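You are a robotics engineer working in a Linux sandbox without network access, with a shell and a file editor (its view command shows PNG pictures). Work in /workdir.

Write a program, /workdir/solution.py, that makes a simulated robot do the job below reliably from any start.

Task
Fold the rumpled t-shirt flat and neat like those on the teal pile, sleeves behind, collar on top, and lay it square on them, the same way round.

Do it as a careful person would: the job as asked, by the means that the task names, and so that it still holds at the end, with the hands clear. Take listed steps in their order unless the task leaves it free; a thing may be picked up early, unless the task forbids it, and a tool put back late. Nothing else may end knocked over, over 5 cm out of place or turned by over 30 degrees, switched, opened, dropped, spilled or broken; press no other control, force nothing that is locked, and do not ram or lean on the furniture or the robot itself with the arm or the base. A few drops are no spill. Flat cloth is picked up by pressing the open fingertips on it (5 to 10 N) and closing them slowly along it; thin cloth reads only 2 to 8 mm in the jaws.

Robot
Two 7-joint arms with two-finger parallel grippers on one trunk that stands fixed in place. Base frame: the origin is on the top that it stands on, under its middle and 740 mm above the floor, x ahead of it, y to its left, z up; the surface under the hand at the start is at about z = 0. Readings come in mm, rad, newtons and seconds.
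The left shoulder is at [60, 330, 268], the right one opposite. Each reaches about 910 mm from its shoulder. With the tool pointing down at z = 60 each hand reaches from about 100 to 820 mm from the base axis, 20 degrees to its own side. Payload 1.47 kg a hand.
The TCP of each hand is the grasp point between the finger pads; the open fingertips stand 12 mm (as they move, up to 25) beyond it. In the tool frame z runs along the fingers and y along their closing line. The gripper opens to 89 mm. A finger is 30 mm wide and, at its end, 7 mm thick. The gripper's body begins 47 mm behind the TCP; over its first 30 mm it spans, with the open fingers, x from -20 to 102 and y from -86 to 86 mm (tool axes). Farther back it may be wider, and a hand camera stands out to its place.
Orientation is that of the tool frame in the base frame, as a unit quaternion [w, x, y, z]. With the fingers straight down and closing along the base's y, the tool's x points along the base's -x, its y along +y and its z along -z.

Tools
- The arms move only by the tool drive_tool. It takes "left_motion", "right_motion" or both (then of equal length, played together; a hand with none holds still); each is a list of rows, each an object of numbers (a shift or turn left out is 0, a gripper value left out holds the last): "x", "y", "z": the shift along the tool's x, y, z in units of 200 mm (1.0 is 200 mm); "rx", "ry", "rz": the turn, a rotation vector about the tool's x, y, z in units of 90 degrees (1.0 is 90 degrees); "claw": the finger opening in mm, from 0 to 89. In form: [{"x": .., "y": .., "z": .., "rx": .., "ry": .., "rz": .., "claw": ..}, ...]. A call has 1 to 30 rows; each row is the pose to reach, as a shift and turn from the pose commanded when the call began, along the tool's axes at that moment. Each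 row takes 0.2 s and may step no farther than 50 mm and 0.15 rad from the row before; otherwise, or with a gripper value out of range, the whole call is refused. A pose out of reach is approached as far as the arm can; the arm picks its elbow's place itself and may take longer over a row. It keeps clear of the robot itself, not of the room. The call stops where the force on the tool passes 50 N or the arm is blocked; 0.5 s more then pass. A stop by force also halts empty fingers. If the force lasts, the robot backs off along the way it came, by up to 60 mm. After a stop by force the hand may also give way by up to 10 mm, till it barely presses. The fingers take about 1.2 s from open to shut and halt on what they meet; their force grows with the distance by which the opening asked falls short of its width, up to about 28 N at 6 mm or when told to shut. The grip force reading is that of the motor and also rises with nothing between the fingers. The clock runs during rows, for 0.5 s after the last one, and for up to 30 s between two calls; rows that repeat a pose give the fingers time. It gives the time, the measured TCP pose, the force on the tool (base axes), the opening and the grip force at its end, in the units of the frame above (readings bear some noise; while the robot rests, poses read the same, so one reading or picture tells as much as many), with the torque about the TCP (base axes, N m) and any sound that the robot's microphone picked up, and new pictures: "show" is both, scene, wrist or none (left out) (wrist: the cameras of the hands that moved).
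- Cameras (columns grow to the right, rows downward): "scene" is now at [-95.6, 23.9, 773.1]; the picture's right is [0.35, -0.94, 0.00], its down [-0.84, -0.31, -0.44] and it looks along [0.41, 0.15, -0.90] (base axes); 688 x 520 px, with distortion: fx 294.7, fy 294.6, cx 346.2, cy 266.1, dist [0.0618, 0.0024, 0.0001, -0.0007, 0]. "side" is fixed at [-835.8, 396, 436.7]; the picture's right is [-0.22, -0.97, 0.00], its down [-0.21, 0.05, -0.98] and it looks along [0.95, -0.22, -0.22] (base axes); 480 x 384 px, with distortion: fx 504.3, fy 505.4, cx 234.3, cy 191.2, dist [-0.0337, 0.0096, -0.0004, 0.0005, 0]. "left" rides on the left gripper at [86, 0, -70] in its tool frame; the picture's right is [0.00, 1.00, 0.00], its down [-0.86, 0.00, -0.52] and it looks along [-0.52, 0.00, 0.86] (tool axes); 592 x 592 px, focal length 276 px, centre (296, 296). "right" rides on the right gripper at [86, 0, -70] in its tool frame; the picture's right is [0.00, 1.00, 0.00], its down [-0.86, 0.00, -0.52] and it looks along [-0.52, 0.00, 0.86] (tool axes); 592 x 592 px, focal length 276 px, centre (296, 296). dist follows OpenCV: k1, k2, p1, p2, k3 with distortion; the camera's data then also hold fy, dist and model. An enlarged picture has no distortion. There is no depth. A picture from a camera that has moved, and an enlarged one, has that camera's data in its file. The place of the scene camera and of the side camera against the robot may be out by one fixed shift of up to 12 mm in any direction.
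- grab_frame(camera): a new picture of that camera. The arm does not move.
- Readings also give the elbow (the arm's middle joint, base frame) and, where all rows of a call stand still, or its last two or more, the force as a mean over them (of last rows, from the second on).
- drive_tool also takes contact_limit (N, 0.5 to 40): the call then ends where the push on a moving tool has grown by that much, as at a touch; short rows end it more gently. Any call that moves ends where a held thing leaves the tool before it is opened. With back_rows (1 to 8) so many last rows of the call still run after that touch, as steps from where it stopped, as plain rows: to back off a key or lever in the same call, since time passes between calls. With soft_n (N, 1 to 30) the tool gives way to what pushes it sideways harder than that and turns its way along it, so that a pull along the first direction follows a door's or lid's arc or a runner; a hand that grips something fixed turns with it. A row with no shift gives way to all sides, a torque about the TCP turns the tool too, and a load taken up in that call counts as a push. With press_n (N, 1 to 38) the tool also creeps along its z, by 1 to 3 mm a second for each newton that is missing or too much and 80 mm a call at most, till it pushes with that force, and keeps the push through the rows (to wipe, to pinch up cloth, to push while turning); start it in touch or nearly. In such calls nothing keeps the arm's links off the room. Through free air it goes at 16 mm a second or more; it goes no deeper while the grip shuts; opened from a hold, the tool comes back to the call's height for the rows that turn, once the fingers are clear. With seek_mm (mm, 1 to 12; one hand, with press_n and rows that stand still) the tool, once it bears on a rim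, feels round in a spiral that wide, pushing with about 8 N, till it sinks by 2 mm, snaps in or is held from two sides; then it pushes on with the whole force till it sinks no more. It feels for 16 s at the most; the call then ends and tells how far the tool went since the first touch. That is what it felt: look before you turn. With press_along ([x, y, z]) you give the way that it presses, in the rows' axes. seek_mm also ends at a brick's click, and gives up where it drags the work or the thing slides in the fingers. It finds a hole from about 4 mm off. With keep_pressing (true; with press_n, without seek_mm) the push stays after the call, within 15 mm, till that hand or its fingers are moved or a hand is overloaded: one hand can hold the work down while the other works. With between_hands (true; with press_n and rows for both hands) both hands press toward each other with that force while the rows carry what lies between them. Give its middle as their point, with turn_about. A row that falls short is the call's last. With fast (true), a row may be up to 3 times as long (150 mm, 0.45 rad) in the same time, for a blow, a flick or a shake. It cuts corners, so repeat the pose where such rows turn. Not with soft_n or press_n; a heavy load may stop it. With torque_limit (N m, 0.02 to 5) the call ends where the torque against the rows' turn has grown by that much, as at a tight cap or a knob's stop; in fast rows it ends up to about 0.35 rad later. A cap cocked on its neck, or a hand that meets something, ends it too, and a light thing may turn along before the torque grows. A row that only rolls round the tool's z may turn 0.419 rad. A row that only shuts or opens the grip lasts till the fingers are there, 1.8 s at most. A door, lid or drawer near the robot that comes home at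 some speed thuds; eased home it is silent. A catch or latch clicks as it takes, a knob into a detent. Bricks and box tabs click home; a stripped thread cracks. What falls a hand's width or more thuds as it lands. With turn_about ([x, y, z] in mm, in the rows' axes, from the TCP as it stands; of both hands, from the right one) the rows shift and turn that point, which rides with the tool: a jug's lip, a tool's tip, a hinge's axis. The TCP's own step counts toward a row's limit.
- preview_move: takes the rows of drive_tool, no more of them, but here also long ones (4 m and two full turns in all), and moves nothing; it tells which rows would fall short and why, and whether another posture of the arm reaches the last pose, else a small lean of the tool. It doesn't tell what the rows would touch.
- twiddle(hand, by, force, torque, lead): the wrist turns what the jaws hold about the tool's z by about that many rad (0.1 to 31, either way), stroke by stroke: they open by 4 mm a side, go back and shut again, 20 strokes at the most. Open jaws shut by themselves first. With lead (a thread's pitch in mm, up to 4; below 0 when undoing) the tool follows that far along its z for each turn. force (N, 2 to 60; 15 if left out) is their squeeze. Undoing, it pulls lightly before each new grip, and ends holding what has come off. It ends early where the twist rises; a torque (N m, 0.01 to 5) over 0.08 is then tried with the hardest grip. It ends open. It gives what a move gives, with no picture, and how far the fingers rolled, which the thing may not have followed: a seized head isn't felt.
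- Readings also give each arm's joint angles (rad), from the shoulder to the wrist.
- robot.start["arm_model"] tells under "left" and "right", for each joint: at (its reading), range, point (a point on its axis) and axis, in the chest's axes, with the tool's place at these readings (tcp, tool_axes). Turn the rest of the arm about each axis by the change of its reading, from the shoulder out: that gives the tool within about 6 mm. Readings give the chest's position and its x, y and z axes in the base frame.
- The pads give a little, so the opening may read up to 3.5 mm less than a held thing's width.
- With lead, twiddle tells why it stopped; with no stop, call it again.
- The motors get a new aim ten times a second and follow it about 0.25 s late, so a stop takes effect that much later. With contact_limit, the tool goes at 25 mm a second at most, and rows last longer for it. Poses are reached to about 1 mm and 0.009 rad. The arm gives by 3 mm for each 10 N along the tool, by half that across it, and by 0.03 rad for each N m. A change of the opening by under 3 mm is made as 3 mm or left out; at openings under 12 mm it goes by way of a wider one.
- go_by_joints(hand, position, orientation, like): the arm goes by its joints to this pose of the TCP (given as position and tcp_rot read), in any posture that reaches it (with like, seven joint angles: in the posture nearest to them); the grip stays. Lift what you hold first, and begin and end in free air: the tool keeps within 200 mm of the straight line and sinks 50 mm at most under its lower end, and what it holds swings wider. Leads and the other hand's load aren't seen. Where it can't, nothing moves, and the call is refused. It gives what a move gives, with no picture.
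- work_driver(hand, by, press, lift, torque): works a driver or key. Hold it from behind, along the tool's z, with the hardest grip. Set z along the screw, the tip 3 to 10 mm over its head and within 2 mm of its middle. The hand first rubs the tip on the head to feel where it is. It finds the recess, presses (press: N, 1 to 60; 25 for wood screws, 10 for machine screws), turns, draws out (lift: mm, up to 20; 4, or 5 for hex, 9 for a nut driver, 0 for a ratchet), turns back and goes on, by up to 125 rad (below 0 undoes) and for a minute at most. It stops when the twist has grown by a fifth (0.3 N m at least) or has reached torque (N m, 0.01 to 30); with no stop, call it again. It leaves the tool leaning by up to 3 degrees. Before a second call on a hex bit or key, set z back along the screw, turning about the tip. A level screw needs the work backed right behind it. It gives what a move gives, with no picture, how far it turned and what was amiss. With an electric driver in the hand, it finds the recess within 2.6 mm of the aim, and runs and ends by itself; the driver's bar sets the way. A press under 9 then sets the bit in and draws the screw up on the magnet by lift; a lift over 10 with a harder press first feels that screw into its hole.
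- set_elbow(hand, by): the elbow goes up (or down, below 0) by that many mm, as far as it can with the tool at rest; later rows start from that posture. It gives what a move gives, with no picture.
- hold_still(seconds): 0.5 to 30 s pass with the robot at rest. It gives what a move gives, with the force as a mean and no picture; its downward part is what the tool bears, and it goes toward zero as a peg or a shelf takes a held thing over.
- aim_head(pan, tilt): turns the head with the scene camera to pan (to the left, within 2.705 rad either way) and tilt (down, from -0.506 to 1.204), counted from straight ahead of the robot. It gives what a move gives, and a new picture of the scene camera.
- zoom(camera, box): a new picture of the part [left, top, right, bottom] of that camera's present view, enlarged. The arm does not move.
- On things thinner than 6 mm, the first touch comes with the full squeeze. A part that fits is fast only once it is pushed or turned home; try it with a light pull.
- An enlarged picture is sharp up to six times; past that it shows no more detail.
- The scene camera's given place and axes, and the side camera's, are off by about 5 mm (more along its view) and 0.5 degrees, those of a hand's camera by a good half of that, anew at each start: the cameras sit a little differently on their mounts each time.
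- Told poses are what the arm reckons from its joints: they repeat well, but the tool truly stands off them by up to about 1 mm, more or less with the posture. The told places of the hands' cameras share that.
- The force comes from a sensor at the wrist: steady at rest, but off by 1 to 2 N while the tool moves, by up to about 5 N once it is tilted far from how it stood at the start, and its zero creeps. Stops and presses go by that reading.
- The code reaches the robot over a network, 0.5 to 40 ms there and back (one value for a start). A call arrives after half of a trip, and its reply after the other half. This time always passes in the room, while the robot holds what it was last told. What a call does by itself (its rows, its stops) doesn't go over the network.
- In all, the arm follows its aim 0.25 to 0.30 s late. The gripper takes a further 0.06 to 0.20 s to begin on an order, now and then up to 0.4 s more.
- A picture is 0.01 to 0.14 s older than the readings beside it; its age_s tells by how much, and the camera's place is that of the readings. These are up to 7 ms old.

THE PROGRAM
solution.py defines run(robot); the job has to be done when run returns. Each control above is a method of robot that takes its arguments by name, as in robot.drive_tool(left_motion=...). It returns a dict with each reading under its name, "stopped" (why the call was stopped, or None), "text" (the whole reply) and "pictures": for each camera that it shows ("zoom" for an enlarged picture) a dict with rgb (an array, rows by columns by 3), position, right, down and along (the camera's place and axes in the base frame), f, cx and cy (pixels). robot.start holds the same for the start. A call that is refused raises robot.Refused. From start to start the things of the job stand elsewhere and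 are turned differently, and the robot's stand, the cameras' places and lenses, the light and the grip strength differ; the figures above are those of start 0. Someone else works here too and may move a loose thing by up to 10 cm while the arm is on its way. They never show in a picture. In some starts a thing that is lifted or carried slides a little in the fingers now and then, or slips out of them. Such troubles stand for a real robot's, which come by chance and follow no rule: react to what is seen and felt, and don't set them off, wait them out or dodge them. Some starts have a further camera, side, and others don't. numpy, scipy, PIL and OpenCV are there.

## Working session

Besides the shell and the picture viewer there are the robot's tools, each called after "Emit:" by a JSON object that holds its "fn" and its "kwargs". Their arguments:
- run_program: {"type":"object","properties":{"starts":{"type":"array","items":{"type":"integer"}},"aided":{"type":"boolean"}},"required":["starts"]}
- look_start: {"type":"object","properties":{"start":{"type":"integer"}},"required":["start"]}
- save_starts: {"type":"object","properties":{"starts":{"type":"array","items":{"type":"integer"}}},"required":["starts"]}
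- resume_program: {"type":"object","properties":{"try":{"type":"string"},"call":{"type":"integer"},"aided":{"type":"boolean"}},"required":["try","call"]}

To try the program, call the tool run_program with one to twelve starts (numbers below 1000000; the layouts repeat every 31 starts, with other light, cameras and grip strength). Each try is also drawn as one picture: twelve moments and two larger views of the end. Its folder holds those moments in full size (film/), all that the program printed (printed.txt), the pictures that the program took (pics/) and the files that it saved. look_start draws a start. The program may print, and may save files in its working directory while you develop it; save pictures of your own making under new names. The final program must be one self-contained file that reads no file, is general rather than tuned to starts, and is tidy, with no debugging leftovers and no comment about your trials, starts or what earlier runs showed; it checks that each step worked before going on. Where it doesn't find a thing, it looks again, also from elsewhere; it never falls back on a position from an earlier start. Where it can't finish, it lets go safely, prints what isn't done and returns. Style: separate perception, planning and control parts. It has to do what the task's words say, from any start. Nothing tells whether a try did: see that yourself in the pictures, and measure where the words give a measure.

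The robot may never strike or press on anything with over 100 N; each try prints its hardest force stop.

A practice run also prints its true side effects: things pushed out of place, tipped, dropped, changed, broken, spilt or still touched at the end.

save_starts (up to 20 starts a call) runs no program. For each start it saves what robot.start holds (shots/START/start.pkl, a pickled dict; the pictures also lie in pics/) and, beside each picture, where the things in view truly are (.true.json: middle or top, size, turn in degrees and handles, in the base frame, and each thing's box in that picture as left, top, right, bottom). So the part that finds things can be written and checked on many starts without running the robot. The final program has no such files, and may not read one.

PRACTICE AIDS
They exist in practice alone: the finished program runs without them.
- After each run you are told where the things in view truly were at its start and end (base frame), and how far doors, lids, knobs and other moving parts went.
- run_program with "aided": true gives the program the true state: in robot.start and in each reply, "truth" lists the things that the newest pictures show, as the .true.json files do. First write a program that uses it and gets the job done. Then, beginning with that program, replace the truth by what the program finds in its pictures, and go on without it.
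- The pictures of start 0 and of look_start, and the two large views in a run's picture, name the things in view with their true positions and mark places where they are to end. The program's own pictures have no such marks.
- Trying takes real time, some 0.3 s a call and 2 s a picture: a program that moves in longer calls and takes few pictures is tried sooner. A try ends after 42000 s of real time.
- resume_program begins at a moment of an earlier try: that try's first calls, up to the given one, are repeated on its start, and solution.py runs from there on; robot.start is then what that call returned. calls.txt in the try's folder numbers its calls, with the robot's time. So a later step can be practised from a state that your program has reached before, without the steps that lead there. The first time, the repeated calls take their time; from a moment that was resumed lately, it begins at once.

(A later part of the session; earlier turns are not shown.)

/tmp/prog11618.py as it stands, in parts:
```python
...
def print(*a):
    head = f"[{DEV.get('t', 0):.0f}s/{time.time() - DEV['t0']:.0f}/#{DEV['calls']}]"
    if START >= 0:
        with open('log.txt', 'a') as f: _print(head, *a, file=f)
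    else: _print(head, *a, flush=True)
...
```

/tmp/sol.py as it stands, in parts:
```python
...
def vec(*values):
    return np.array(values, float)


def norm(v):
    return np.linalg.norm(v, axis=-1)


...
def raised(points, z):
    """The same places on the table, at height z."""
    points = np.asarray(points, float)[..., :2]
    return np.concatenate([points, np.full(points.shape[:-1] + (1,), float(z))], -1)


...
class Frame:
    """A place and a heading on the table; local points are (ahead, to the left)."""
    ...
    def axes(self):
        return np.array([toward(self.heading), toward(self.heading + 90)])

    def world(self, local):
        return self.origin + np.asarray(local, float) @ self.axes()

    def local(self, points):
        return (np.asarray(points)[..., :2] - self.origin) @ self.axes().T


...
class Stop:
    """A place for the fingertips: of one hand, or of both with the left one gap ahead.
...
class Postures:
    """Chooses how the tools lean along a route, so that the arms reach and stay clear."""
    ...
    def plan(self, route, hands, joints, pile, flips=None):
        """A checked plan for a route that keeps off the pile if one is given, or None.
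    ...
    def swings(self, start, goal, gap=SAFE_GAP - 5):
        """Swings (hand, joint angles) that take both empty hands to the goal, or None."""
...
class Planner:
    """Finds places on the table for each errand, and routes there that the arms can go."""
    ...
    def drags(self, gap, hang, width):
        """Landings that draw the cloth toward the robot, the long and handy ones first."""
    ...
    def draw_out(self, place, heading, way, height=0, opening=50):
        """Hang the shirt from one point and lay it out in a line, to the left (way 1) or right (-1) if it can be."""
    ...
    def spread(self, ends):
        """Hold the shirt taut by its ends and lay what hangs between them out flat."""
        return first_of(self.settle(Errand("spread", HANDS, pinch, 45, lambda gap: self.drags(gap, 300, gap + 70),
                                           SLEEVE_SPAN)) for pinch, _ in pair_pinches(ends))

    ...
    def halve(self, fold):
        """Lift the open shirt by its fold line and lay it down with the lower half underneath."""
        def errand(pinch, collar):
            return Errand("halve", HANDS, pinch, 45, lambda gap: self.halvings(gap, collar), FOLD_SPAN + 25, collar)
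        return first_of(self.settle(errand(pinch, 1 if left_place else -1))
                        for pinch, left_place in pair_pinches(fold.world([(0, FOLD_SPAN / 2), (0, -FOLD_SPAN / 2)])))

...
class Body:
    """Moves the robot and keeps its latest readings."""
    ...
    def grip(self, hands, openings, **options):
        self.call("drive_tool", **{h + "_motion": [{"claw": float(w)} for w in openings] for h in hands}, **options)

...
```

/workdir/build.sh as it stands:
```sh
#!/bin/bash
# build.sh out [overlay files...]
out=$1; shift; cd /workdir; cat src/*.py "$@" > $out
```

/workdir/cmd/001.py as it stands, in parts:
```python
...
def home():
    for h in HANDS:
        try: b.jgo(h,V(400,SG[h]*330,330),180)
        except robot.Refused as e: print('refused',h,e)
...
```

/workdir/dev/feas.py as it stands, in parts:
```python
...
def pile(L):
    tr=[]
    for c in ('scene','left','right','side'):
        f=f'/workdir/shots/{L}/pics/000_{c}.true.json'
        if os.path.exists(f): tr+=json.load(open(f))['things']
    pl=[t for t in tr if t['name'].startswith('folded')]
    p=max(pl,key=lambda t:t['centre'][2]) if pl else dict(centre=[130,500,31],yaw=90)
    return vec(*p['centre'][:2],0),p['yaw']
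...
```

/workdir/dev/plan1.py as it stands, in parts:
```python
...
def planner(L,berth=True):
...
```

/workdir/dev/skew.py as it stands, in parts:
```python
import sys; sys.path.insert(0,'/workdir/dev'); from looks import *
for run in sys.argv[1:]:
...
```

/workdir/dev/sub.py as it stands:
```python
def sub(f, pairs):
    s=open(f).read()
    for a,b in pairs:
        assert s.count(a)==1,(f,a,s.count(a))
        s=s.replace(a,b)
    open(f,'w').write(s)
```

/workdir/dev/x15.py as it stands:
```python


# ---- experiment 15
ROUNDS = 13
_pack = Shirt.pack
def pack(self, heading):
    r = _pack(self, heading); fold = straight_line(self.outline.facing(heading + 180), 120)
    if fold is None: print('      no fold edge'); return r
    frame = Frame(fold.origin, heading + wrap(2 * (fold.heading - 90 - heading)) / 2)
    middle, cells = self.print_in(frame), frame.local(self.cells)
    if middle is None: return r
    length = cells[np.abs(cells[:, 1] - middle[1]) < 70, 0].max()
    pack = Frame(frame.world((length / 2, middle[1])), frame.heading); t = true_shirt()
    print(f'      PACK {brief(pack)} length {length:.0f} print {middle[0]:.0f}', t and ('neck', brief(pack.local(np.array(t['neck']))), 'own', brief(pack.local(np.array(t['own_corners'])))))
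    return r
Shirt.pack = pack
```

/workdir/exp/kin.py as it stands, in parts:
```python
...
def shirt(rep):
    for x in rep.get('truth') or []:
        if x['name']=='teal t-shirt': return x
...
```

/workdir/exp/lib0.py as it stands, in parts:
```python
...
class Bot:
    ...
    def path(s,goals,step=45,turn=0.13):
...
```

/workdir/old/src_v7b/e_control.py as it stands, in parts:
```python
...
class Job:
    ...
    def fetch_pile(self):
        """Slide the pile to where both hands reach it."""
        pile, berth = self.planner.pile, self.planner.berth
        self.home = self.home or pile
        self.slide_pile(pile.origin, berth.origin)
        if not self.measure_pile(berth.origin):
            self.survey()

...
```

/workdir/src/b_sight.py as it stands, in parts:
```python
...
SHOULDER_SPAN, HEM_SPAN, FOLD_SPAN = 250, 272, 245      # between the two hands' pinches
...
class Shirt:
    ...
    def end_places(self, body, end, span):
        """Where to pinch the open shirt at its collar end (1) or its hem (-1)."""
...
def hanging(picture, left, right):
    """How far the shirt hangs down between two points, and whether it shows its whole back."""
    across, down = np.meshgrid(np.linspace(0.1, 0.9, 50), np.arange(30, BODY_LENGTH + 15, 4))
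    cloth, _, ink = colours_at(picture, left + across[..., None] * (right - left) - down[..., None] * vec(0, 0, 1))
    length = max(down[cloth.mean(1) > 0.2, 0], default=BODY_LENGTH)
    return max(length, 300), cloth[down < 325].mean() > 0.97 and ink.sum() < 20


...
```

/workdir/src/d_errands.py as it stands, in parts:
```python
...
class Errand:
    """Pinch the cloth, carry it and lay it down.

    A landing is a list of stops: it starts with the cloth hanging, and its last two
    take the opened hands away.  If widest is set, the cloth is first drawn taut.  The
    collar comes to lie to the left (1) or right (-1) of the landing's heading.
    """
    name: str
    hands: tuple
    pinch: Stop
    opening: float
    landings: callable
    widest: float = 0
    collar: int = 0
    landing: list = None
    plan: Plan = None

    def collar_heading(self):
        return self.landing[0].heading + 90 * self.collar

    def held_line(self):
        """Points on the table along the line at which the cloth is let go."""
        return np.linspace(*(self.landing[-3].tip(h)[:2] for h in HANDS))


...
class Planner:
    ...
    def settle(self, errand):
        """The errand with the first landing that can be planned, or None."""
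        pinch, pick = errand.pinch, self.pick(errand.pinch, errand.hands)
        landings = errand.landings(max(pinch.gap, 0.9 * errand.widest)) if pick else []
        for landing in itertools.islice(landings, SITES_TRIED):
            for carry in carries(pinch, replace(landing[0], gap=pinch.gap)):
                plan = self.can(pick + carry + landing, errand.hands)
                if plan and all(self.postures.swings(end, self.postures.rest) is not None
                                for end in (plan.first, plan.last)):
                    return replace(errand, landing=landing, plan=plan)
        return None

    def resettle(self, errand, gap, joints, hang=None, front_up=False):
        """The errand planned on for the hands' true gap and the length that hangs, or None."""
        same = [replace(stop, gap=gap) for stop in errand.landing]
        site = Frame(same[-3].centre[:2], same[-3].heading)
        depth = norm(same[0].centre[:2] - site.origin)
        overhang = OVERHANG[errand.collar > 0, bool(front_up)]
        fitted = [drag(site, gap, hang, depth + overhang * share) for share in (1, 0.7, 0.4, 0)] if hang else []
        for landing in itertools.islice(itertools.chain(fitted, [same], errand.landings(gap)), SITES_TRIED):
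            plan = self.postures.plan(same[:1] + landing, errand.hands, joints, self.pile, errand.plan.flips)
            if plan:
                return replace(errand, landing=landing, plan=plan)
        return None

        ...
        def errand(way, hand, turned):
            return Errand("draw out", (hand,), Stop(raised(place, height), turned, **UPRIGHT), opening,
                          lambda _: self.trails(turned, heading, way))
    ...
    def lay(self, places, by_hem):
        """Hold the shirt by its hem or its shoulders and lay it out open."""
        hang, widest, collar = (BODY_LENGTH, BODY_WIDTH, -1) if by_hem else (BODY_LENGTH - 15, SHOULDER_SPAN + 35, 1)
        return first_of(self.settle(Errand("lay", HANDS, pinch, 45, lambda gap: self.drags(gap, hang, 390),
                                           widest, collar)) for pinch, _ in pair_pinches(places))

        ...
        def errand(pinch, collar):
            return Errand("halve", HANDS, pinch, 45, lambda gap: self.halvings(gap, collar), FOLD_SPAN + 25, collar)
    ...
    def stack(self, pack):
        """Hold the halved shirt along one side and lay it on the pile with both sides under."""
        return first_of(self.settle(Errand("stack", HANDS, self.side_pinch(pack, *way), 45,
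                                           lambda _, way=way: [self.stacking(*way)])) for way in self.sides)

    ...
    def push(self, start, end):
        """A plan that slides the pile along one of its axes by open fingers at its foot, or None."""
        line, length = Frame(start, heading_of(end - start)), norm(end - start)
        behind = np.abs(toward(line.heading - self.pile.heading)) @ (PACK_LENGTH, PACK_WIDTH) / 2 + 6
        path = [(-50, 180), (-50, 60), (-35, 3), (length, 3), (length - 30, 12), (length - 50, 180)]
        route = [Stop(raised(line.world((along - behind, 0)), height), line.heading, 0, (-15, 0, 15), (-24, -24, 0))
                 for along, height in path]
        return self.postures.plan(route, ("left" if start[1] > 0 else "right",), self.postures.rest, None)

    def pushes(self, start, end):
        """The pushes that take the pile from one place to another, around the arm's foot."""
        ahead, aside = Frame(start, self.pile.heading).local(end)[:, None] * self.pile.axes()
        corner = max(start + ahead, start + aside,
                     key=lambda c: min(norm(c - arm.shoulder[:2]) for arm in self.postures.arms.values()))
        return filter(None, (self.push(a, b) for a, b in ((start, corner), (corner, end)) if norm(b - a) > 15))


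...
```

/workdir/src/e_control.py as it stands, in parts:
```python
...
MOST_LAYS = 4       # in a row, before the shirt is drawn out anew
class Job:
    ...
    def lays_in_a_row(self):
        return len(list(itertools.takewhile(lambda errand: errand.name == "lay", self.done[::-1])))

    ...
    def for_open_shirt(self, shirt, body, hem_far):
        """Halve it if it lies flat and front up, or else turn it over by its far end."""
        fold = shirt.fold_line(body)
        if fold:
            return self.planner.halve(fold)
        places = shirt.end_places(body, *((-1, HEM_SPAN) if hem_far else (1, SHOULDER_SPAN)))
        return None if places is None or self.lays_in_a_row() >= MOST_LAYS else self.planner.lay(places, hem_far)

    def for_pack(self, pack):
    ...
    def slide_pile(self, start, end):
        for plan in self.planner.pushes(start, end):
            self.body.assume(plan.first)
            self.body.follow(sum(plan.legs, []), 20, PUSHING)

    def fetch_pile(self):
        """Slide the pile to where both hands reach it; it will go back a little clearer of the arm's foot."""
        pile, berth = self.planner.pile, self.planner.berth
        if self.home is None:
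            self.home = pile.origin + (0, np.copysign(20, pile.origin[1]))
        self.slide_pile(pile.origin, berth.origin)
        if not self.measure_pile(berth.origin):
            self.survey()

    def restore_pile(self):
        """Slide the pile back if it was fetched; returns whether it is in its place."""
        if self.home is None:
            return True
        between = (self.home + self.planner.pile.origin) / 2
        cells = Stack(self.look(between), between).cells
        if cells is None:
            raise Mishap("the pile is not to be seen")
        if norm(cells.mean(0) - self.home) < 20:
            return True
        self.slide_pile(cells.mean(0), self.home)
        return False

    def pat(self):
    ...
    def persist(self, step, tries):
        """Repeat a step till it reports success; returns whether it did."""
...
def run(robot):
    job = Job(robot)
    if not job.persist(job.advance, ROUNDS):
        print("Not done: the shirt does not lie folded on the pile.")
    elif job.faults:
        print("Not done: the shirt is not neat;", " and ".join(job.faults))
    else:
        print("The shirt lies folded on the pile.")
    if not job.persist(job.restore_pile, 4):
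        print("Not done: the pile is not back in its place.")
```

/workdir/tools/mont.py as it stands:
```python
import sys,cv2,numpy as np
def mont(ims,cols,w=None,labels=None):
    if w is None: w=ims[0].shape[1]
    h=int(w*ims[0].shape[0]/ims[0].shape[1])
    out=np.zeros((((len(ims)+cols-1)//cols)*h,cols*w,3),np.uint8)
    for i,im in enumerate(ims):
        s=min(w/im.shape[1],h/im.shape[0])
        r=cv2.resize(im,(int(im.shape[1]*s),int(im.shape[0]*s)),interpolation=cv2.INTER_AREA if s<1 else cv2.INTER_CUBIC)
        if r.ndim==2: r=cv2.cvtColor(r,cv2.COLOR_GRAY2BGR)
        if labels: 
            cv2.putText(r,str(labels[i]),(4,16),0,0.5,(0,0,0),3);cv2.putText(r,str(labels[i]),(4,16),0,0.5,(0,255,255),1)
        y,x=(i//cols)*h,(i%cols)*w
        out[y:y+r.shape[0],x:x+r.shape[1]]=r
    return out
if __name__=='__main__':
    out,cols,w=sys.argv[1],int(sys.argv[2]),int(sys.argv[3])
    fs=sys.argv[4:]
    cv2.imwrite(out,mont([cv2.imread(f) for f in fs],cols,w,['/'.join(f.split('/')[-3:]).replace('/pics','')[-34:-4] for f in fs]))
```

```bash
cd /workdir; cat > /tmp/ed2.py <<'EOF'
import sys; sys.path.insert(0,'/workdir/dev')
from sub import sub
sub('/workdir/src/d_errands.py', [
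('''    collar: int = 0
    landing: list = None
''','''    collar: int = 0
    front_up: bool = False
    landing: list = None
'''),
('''                return replace(errand, landing=landing, plan=plan)
        return None

    def heap''','''                return replace(errand, landing=landing, plan=plan, front_up=front_up)
        return None

    def heap'''),
('OVERHANG[errand.collar > 0, bool(front_up)]','OVERHANG[errand.collar > 0, front_up]'),
('if norm(b - a) > 15))','if norm(b - a) > 10))'),
])
sub('/workdir/src/b_sight.py', [
('return max(length, 300), cloth[down < 325].mean() > 0.97 and ink.sum() < 20','return max(length, 300), bool(cloth[down < 325].mean() > 0.97 and ink.sum() < 20)'),
])
sub('/workdir/src/e_control.py', [
('''        """Halve it if it lies flat and front up, or else turn it over by its far end."""
''','''        """Halve it if it lies flat and front up; if it lies face down, turn it over by its far end."""
'''),
('''        places = shirt.end_places(body, *((-1, HEM_SPAN) if hem_far else (1, SHOULDER_SPAN)))
        return None if places is None or self.lays_in_a_row() >= MOST_LAYS else self.planner.lay(places, hem_far)
''','''        if self.done[-1].front_up or self.lays_in_a_row() >= MOST_LAYS:
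            return None
        places = shirt.end_places(body, *((-1, HEM_SPAN) if hem_far else (1, SHOULDER_SPAN)))
        return None if places is None else self.planner.lay(places, hem_far)
'''),
('''        """Slide the pile to where both hands reach it; it will go back a little clearer of the arm's foot."""
''','''        """Slide the pile to where both hands reach it."""
'''),
('''            self.home = pile.origin + (0, np.copysign(20, pile.origin[1]))
''','''            self.home = pile.origin
'''),
('''        """Slide the pile back if it was fetched; returns whether it is in its place."""
''','''        """Slide the pile back if it was fetched, going wide of the arm's foot; returns whether it is in its place."""
'''),
('''        if norm(cells.mean(0) - self.home) < 20:
            return True
        self.slide_pile(cells.mean(0), self.home)
        return False
''','''        outward, way = vec(0, np.sign(self.home[1])), norm(cells.mean(0) - self.home)
        if way < 28:
            return True
        self.slide_pile(cells.mean(0), self.home + outward * (55 if way > 90 else 10))
        return False
'''),
('job.persist(job.restore_pile, 4)','job.persist(job.restore_pile, 6)'),
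])
EOF
python /tmp/ed2.py; cat > dev/why8.py <<'EOF'
import sys; sys.path.insert(0,'/workdir/dev'); from plan1 import *
for L in (11,20,30):
    c,yaw=truepile(L); home=vec(98,513) if L==20 else c[:2]
    Q=planner(L)
    for off in ((0,0),(15,10),(-15,-10)):
        a=Q.pile.origin+off; w=home+(0,55)
        print(L,[p and (p.flips,PS.swings(p.first,PS.rest) is not None,PS.swings(p.last,PS.rest) is not None) for p in Q.pushes(a,w)],'|',[p and (p.flips,PS.swings(p.first,PS.rest) is not None,PS.swings(p.last,PS.rest) is not None) for p in Q.pushes(w+off,home+(0,10))])
P=planner(0); t=time.time()
for dx,dy,dh in itertools.product((-15,0,15),(-25,0,25),(-5,0,5)):
    print(int(P.stack(Frame(vec(325+dx,295+dy),180+dh)) is not None),end='')
print(time.time()-t)
EOF
python dev/why8.py
```

```text
11 pushes [({'left': 0}, True, True), ({'left': 0}, True, True), ({'left': 0}, True, True), ({'left': 0}, True, True)] [('right', 1)]
11 [({'left': 0}, True, True)] | [({'left': 0}, True, True)]
11 [({'left': 0}, True, True), ({'left': 0}, True, True)] | [({'left': 0}, True, True)]
11 [({'left': 0}, True, True)] | [({'left': 0}, True, True), ({'left': 0}, True, True)]
20 pushes [({'left': 0}, True, True), ({'left': 0}, True, True), ({'left': 0}, True, True), ({'left': 0}, True, True)] [('right', 1)]
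20 [({'left': 0}, True, True), ({'left': 0}, True, True)] | [({'left': 1}, True, True)]
20 [({'left': 0}, True, True), ({'left': 0}, True, True)] | [({'left': 0}, True, True), ({'left': 1}, True, True)]
20 [({'left': 0}, True, True)] | [({'left': 1}, True, True)]
30 pushes [({'left': 0}, True, True), ({'left': 0}, True, True)] [('right', 1)]
30 [({'left': 0}, True, True)] | [({'left': 0}, True, True), ({'left': 1}, True, True)]
30 [({'left': 0}, True, True)] | [({'left': 0}, True, True), ({'left': 0}, True, True)]
30 [({'left': 0}, True, True)] | [({'left': 0}, True, True)]
11101100111111101111111101139.53277897834778
```

```bash
cd /workdir; cat dev/whyfail.py | head -50; cat > dev/why8.py <<'EOF'
import sys; sys.path.insert(0,'/workdir/dev'); from plan1 import *
_track=Postures.track
def track(self,poses,joints):
    r=_track(self,poses,joints); print('      track',r[0],len(poses), [np.round(p[0]) for p in poses[min(r[0],len(poses)-1)].values()]); return r
_opt=Postures.options
def options(self,hand,route,flip,pile):
    r=_opt(self,hand,route,flip,pile); print('      options',hand,flip,[len(o[0]) for o in r]); return r
Q={L:planner(L) for L in (11,20,30)}
Postures.track=track; Postures.options=options
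_push=Planner.push
def push(self,a,b):
    print('   push',a.round(),b.round()); r=_push(self,a,b); print('   ->',r is not None); return r
Planner.push=push
for L,off in ((11,(0,0)),(11,(-15,-10)),(20,(-15,-10)),(30,(0,0))):
    c,yaw=truepile(L); home=vec(98,513) if L==20 else c[:2]
    print(L,off); list(Q[L].pushes(Q[L].pile.origin+off,home+(0,55)))
EOF
python dev/why8.py
```

```text
import sys; sys.path.insert(0,'/workdir/dev'); from plan1 import *
def reason(route):
    r,m=fill_in(route,HANDS); O={(h,f):PS.options(h,r,f) for h in HANDS for f in(0,1)}
    def name(k): return str(np.searchsorted(m,k))+('' if k in m else '-')
    bad={k:[name(i) for i,o in enumerate(v) if not len(o[0])] for k,v in O.items()}
    for h in HANDS:
        if bad[h,0] and bad[h,1]: return f'{h[0]}:'+'/'.join(','.join(dict.fromkeys(bad[h,f])) for f in(0,1))
    out=[]
    for fl in(0,1):
        for fr in(0,1):
            if bad['left',fl] or bad['right',fr]: continue
            g=[mutual_gaps(x[5],y[5]).max() for x,y in zip(O['left',fl],O['right',fr])]
            if min(g)<SAFE_GAP: out.append(f'{fl}{fr}gap{min(g):.0f}@{name(int(np.argmin(g)))}'); continue
            c=PS.lean_costs({'left':O['left',fl],'right':O['right',fr]},None)
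            if not cheapest_leans(c)[1]: out.append(f'{fl}{fr}dp'); continue
            out.append(f'{fl}{fr}track')
    p=PS.plan(route,HANDS,PS.rest)
    if p: return 'OK' if all(PS.swings(e,PS.rest) is not None for e in(p.first,p.last)) else 'swing'
    return ' '.join(out)
for L in map(int,sys.argv[1:]):
    P=planner(L); print('L',L,P.pile,P.sides,EDGE[L])
    body, sleeves = rectangle((-170, 170), (-120, 120)), rectangle((-255, 255), (-70, 70))
    for site in itertools.islice(P.sites(np.r_[body, sleeves], (90, 75, 105, 60, 120)), 7):
        for sense in(1,-1):
            pack=Frame(site.origin, site.heading + 90 * sense); out=[reason(zigzag(site, sense, 0, 250, HALVING, 0))]
            for hand,side in P.sides:
                pinch = Stop(raised(pack.world((np.mean(SIDE_PINCHES), side * SIDE_LINE)), 0), uncrossed(pack.heading + 90 - 90 * SIDE[hand]), np.ptp(SIDE_PINCHES), **UPRIGHT)
                above = replace(pinch, centre=pinch.centre + (0, 0, 170), gap=240); pick = [above] + [replace(pinch, centre=pinch.centre + (0, 0, z)) for z in (70, 15)]
                landing=P.stacking(hand,side); hover=landing[0]; lift=replace(hover, centre=raised(pinch.centre, 330), heading=pinch.heading)
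                out.append(f'[{hand[0]}{side} {pinch.heading:.0f}>{hover.heading:.0f}] '+reason(pick+[lift]+landing))
            print(' ',site.origin.round(),site.heading,sense,' | '.join(out))
11 pushes [({'left': 0}, True, True), ({'left': 0}, True, True), ({'left': 0}, True, True), ({'left': 0}, True, True)] [('right', 1)]
20 pushes [({'left': 0}, True, True), ({'left': 0}, True, True), ({'left': 0}, True, True), ({'left': 0}, True, True)] [('right', 1)]
30 pushes [({'left': 0}, True, True), ({'left': 0}, True, True)] [('right', 1)]
11 (0, 0)
   push [280. 390.] [296. 543.]
      options left 0 [3, 6, 5, 4, 6, 5, 3, 0]
      options left 1 [3, 6, 6, 4, 7, 5, 3, 0]
   -> False
   push [296. 543.] [195. 554.]
      options left 0 [6, 4, 5, 6, 6, 6, 8, 9]
      options left 1 [6, 6, 8, 9, 9, 9, 9, 9]
      track 8 8 [array([373., 535., 203.])]
   -> True
11 (-15, -10)
   push [265. 380.] [282. 545.]
      options left 0 [4, 6, 5, 3, 4, 4, 3, 0]
      options left 1 [4, 6, 6, 3, 4, 4, 3, 0]
   -> False
   push [282. 545.] [195. 554.]
      options left 0 [8, 5, 6, 6, 6, 8, 9]
      options left 1 [8, 8, 9, 9, 9, 9, 9]
      track 7 7 [array([373., 535., 203.])]
   -> True
20 (-15, -10)
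   push [265. 380.] [265. 568.]
      options left 0 [5, 6, 5, 4, 5, 4, 3, 0]
      options left 1 [5, 6, 6, 4, 5, 4, 3, 0]
   -> False
   push [265. 568.] [ 98. 568.]
      options left 0 [9, 6, 6, 6, 6, 7, 9, 9]
      options left 1 [9, 9, 9, 9, 9, 9, 9, 9]
      track 8 8 [array([277., 568., 203.])]
   -> True
30 (0, 0)
   push [329. 390.] [354. 405.]
      options left 0 [0, 0, 0, 1, 0, 0, 0]
      options left 1 [0, 0, 0, 1, 0, 0, 0]
   -> False
   push [354. 405.] [265. 552.]
      options left 0 [9, 9, 7, 8, 9, 9, 7, 6]
      options left 1 [9, 9, 9, 9, 9, 9, 7, 6]
      track 8 8 [array([347., 415., 203.])]
   -> True
```

```bash
cd /workdir; cat > /tmp/ed3.py <<'EOF'
import sys; sys.path.insert(0,'/workdir/dev')
from sub import sub
sub('/workdir/src/d_errands.py', [
('''        path = [(-50, 180), (-50, 60), (-35, 3), (length, 3), (length - 30, 12), (length - 50, 180)]
        route = [Stop(raised(line.world((along - behind, 0)), height), line.heading, 0, (-15, 0, 15), (-24, -24, 0))
                 for along, height in path]
''','''        path = [(-50, 180), (-50, 60), (-35, 3), (length, 3), (length - 30, 12), (length - 50, 180)]
        route = [Stop(raised(line.world((along - behind, 0)), height), line.heading,
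                      **(dict(roll=(-15, 0, 15), pitch=(-24, -24, 0)) if height < 100 else {}))
                 for along, height in path]
'''),
('''    def pushes(self, start, end):
        """The pushes that take the pile from one place to another, around the arm's foot."""
        ahead, aside = Frame(start, self.pile.heading).local(end)[:, None] * self.pile.axes()
        corner = max(start + ahead, start + aside,
                     key=lambda c: min(norm(c - arm.shoulder[:2]) for arm in self.postures.arms.values()))
''','''    def from_feet(self, place):
        return min(norm(place - arm.shoulder[:2]) for arm in self.postures.arms.values())

    def pushes(self, start, end):
        """The pushes that take the pile from one place to another; a long way goes wide of the arm's foot."""
        if norm(end - start) > 90:
            end = end + (0, np.copysign(max(240 - self.from_feet(end), 0), end[1]))
        ahead, aside = Frame(start, self.pile.heading).local(end)[:, None] * self.pile.axes()
        corner = max(start + ahead, start + aside, key=self.from_feet)
'''),
])
sub('/workdir/src/e_control.py', [
('''        """Slide the pile back if it was fetched, going wide of the arm's foot; returns whether it is in its place."""
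''','''        """Slide the pile back if it was fetched; returns whether it is in its place."""
'''),
('''        outward, way = vec(0, np.sign(self.home[1])), norm(cells.mean(0) - self.home)
        if way < 28:
            return True
        self.slide_pile(cells.mean(0), self.home + outward * (55 if way > 90 else 10))
''','''        if norm(cells.mean(0) - self.home) < 26:
            return True
        self.slide_pile(cells.mean(0), self.home)
'''),
])
EOF
python /tmp/ed3.py; cat > dev/why8.py <<'EOF'
import sys; sys.path.insert(0,'/workdir/dev'); from plan1 import *
Q={L:planner(L) for L in (11,20,30)}
_push=Planner.push
def push(self,a,b):
    r=_push(self,a,b); print('   ',a.round(),b.round(),r and (r.flips['left'],int(PS.swings(r.first,PS.rest) is not None),int(PS.swings(r.last,PS.rest) is not None)),end=''); return r
Planner.push=push
for L in Q:
    c,yaw=truepile(L); home=vec(98,513) if L==20 else c[:2]
    for off in ((0,0),(15,10),(-15,-10),(15,-10)):
        print(L,off,end=''); list(Q[L].pushes(Q[L].pile.origin+off,home)); list(Q[L].pushes(home+(0,45)+off,home)); print()
EOF
python dev/why8.py
```

```text
11 pushes [({'left': 0}, True, True), ({'left': 0}, True, True), ({'left': 0}, True, True), ({'left': 0}, True, True)] [('right', 1)]
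20 pushes [({'left': 0}, True, True), ({'left': 0}, True, True), ({'left': 0}, True, True), ({'left': 0}, True, True)] [('right', 1)]
30 pushes [({'left': 0}, True, True), ({'left': 0}, True, True)] [('right', 1)]
11 (0, 0)    [280. 390.] [293. 512.] (0, 1, 1)    [293. 512.] [195. 523.] (0, 1, 1)    [200. 544.] [195. 499.] (0, 1, 1)
11 (15, 10)    [295. 400.] [307. 511.] (0, 1, 1)    [307. 511.] [195. 523.] (0, 1, 1)    [201. 555.] [195. 499.] (0, 1, 1)
11 (-15, -10)    [265. 380.] [279. 514.] (0, 1, 1)    [279. 514.] [195. 523.] (0, 1, 1)    [180. 534.] [198. 532.] (0, 1, 1)    [198. 532.] [195. 499.] (0, 1, 1)
11 (15, -10)    [295. 380.] [309. 511.] (0, 1, 1)    [309. 511.] [195. 523.] (0, 1, 1)    [210. 534.] [199. 535.] (0, 1, 1)    [199. 535.] [195. 499.] (0, 1, 1)
20 (0, 0)    [280. 390.] [280. 566.] (0, 1, 1)    [280. 566.] [ 98. 566.] (0, 1, 1)    [ 98. 558.] [ 98. 513.] (1, 1, 1)
20 (15, 10)    [295. 400.] [295. 566.] (0, 1, 1)    [295. 566.] [ 98. 566.] (0, 1, 1)    [113. 568.] [ 98. 568.] (0, 1, 1)    [ 98. 568.] [ 98. 513.] (1, 1, 1)
20 (-15, -10)    [265. 380.] [265. 566.] (0, 1, 1)    [265. 566.] [ 98. 566.] (0, 1, 1)    [ 83. 548.] [ 98. 548.] None    [ 98. 548.] [ 98. 513.] (1, 1, 1)
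20 (15, -10)    [295. 380.] [295. 566.] (0, 1, 1)    [295. 566.] [ 98. 566.] (0, 1, 1)    [113. 548.] [ 98. 548.] (0, 1, 1)    [ 98. 548.] [ 98. 513.] (1, 1, 1)
30 (0, 0)    [329. 390.] [265. 497.] (0, 1, 1)    [265. 542.] [285. 509.] (0, 1, 1)    [285. 509.] [265. 497.] (1, 1, 1)
30 (15, 10)    [344. 400.] [280. 506.] (0, 1, 1)    [280. 506.] [265. 497.] (1, 1, 1)    [280. 552.] [300. 518.] (0, 1, 1)    [300. 518.] [265. 497.] (1, 1, 1)
30 (-15, -10)    [314. 380.] [330. 389.] None    [330. 389.] [265. 497.] (0, 1, 1)    [246. 529.] [265. 497.] (0, 1, 1)
30 (15, -10)    [338. 376.] [265. 497.] (0, 1, 1)    [280. 532.] [291. 513.] (0, 1, 1)    [291. 513.] [265. 497.] (1, 1, 1)
```

```bash
cd /workdir; cat > /tmp/ed4.py <<'EOF'
import sys; sys.path.insert(0,'/workdir/dev')
from sub import sub
sub('/workdir/src/d_errands.py', [
('''        """The pushes that take the pile from one place to another; a long way goes wide of the arm's foot."""
        if norm(end - start) > 90:
''','''        """The pushes that take the pile from one place to another; the way back goes wide of the arm's foot."""
        if start[0] - end[0] > 60:
'''),
])
sub('/workdir/src/e_control.py', [
('''        """Slide the pile to where both hands reach it."""
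''','''        """Slide the pile to where both hands reach it; it will go back a little clearer of the arm's foot."""
'''),
('''            self.home = pile.origin
''','''            self.home = pile.origin + (0, np.copysign(12, pile.origin[1]))
'''),
('self.home) < 26:','self.home) < 22:'),
])
EOF
python /tmp/ed4.py; cat > dev/why9.py <<'EOF'
import sys; sys.path.insert(0,'/workdir/dev'); from plan1 import *
P=planner(0)
_track=Postures.track
def track(self,poses,joints):
    r=_track(self,poses,joints)
    if len(poses)>8: print('      track',r[0],len(poses), [np.round(p[0]) for p in poses[min(r[0],len(poses)-1)].values()])
    return r
Postures.track=track
_sw=Postures.swings
def swings(self,*a):
    r=_sw(self,*a); print('      swings',r is not None); return r
Postures.swings=swings
for dx,dy,dh in ((-15,0,-5),(-15,25,-5),(-15,25,0),(0,25,5)):
    print(dx,dy,dh); print(P.stack(Frame(vec(325+dx,295+dy),180+dh)) is not None)
EOF
python dev/why9.py
```

```text
-15 0 -5
False
-15 25 -5
False
-15 25 0
False
0 25 5
      track 9 21 [array([246., 174., 406.]), array([316.,  49., 395.])]
      track 11 21 [array([161.,  86., 432.]), array([296.,  18., 430.])]
      track 10 21 [array([194., 134., 419.]), array([315.,  35., 415.])]
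      track 9 21 [array([238., 177., 404.]), array([313.,  48., 400.])]
      track 11 21 [array([163.,  79., 434.]), array([299.,  12., 425.])]
      track 10 21 [array([202., 135., 421.]), array([291.,  19., 413.])]
      track 21 21 [array([ 93.,   9., 246.]), array([321.,  44., 239.])]
      swings True
      swings True
True
```

```bash
cd /workdir; grep -n "slips" sim/mock.py; cat > /tmp/hp.py <<'EOF'
import sys; sys.path.insert(0,'/workdir/dev'); from plan1 import *
for L in map(int,sys.argv[1:]):
    P=planner(L)
    l=next(P.drags(275,412,390),None); site=Frame(l[2].centre[:2],l[2].heading)
    es=[P.lay(site.world([(135,-250),(-135,-250)]),True), P.spread(site.world([(220,-130),(-220,-130)])), P.halve(Frame(site.world((0,-190)),site.heading+90)), P.draw_out(site.world((0,-150)),-40,P.open_side)]
    h=es[2]; es.append(P.stack(Frame((h.landing[0].centre[:2]*100+h.landing[-3].centre[:2]*112)/212,h.landing[0].heading+90*h.collar)))
    out=[]
    for e in es:
        if e is None: out.append('none'); continue
        res=''
        for cut in (4,len(e.plan.legs)-len(e.landing),len(e.plan.legs)-len(e.landing)+2):
            n,j=PS.track(sum(e.plan.legs[:cut],[]),e.plan.first); t=time.time(); p=P.heap(e,j); res+=f" {p and np.mean([x[0] for x in p.legs[-1][-1].values()],0).round()[:2]}({time.time()-t:.0f}s)"
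        out.append(e.name+res)
    print(L,*out,sep='\n   ',flush=True)
EOF
(python /tmp/hp.py 5 0 > /tmp/a.txt 2>&1 &); python /tmp/hp.py 20 16 19; cat /tmp/a.txt
```

```text
22:    def __init__(s,start=0,film=None,aided=False,state=None,slips=0,**ck):
23:        s.rng=np.random.default_rng(start); L=s.L=start%31; s.aided=aided; s.slips=slips
106:            if T>24: s.warn('slip','overstretched, slips'); s.drop(A); s.lost='left'; s.tension=0
109:            if H.held is not None and H.p[2]>120 and s.slips and s.rng.random()<s.slips*0.01: s.warn('slip',H.name+' slips by chance'); s.drop(H); s.lost=H.name
20 pushes [({'left': 0}, True, True), ({'left': 0}, True, True), ({'left': 0}, True, True), ({'left': 0}, True, True)] [('right', 1)]
20
   lay [279.  10.](0s) [279.  10.](0s) [279.  10.](0s)
   spread [279.  10.](0s) [279.  10.](0s) [279.  10.](0s)
   halve [279.  10.](0s) [279.  10.](0s) [279.  10.](0s)
   draw out [273.  10.](0s) [273.  10.](0s) [273.  10.](0s)
   stack None(0s) None(0s) None(0s)
16
   lay [ 279. -285.](0s) [ 279. -285.](0s) [ 279. -285.](0s)
   spread [ 279. -285.](0s) [ 279. -285.](0s) [ 279. -285.](0s)
   halve [ 279. -285.](0s) [ 279. -285.](0s) [ 279. -285.](0s)
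   draw out [ 279. -146.](0s) [ 279. -146.](0s) [ 279. -146.](0s)
   stack [ 295. -167.](0s) [ 295. -167.](0s) [ 295. -167.](0s)
19
   lay [279. 128.](0s) [279. 128.](0s) [279. 128.](0s)
   none
   halve [293.  84.](0s) [293.  84.](0s) [293.  84.](0s)
   draw out [273.  10.](0s) [273.  10.](0s) [273.  10.](0s)
   stack [312.   4.](0s) [312.   4.](0s) [312.   4.](0s)
5
   lay [ 279. -245.](0s) [ 279. -245.](0s) [ 279. -245.](0s)
   none
   halve [ 279. -226.](0s) [ 279. -226.](0s) [ 279. -226.](0s)
   draw out [ 279. -108.](0s) [ 279. -108.](0s) [ 279. -108.](0s)
   stack [ 256. -184.](0s) [ 256. -184.](0s) [ 256. -184.](0s)
0
   lay [276. 326.](0s) [276. 326.](0s) [276. 326.](0s)
   none
   halve [276. 304.](0s) [276. 304.](0s) [276. 304.](0s)
   draw out [279. 181.](0s) [279. 181.](0s) [279. 181.](0s)
   none
```

```bash
cd /workdir; (timeout 550 python dev/runmock.py 5 "rounds=5,lg=20,slips=0.1" > /tmp/m5.txt 2>&1 &) ; timeout 550 python dev/runmock.py 19 "rounds=4,lg=20" > /tmp/m19.txt 2>&1; sleep 30; grep -v "held\|truth\|pinched" /tmp/m5.txt | cut -c1-200; grep -v "held\|truth\|pinched" /tmp/m19.txt | cut -c1-200
```

```text
[20s/3/#12] pile (array([204.8, 143.4]), np.float64(166.8), [('left', 1), ('right', 1)]) []
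[39s/5/#23] shirt (picture 6) at [ 267. -149.] area 355 seen 1.00 len 243
[39s/5/#23] ERRAND draw out 0 ('right',) pinch [ 173. -106.    0.] 120 0 landing [311. -34. 550.] [ 311. -529.   25.] 270 {'right': 1}
   MOCK t=58.6 right slips by chance
[83s/13/#48] shirt (picture 9) at [205. -75.] area 544 seen 0.97 len 434
[83s/14/#48] ERRAND draw out 0 ('right',) pinch [ 369. -172.    0.] -34 0 landing [311. -34. 550.] [ 311. -529.   25.] -90 {'right': 0}
   MOCK t=91.3 right slips by chance
[112s/19/#65] shirt (picture 11) at [263. -83.] area 283 seen 1.00 len 213
[112s/20/#65] ERRAND draw out 0 ('right',) pinch [274.   1.   0.] 95 0 landing [311. -34. 550.] [ 311. -529.   25.] 270 {'right': 1}
   MOCK t=127.6 right slips by chance
   MOCK t=131.0 right slips by chance
[149s/26/#86] shirt (picture 13) at [319. -90.] area 378 seen 0.98 len 280
[149s/27/#86] ERRAND draw out 0 ('right',) pinch [205. -69.   0.] -177 0 landing [311. -34. 550.] [ 311. -529.   25.] -90 {'right': 1}
   MOCK t=157.8 right slips by chance
[180s/33/#105] shirt (picture 15) at [298. -92.] area 349 seen 0.97 len 244
[180s/33/#105] ERRAND draw out 0 ('right',) pinch [369. -28.   0.] 42 0 landing [311. -34. 550.] [ 311. -529.   25.] -90 {'right': 0}
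   MOCK t=189.7 right slips by chance
[201s/38/#117] Not done: the shirt does not lie folded on the pile.
{'x': (-203, -191), 'y': (-102, -136), 'z': (2, 89), 'neck': [-163.0, -164.0, 26.0]}
[17s/3/#8] pile (array([ 275.8, -250.3]), np.float64(6.0), [('left', 1), ('right', 1)]) []
[29s/4/#14] shirt (picture 5) at [197.   3.] area 472 seen 1.00 len 297
[29s/4/#14] ERRAND draw out 0 ('left',) pinch [281. 123.   0.] 68 0 landing [311. 456. 550.] [311. -39.  25.] -90 {'left': 0}
[61s/12/#32] shirt (picture 6) at [346. 124.] area 655 seen 1.00 len 416
[61s/14/#32] ERRAND spread 0 ('left', 'right') pinch [287. 124.   0.] 81 381 landing [539. 167. 320.] [254. 167.  25.] 90 {'left': 1, 'right': 0}
[76s/19/#40]    stopped: stopped: contact limit
[76s/19/#41]       fitted [539. 167. 320.] [254. 167.  25.] 90 384
[91s/22/#51] shirt (picture 7) at [339. 167.] area 674 seen 1.00 len 423
[91s/23/#51] ERRAND draw out 0 ('left',) pinch [464. 171.   0.] 17 0 landing [311. 456. 550.] [311. -39.  25.] -90 {'left': 0}
[123s/29/#69] shirt (picture 8) at [333. 188.] area 717 seen 1.00 len 493
[123s/29/#69]       shoulders None
[123s/29/#69]       hem None
[123s/31/#69] ERRAND spread 0 ('left', 'right') pinch [285. 189.   0.] 97 458 landing [539. 167. 320.] [254. 167.  25.] 90 {'left': 1, 'right': 1}
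[136s/34/#77]    stopped: stopped: contact limit
[137s/34/#78]       fitted [539. 167. 320.] [254. 167.  25.] 90 464
[144s/36/#83] Not done: the shirt does not lie folded on the pile.
{'x': (-579, -261), 'y': (94, 212), 'z': (2, 25), 'neck': [-409.0, 97.0, 2.0]}
```

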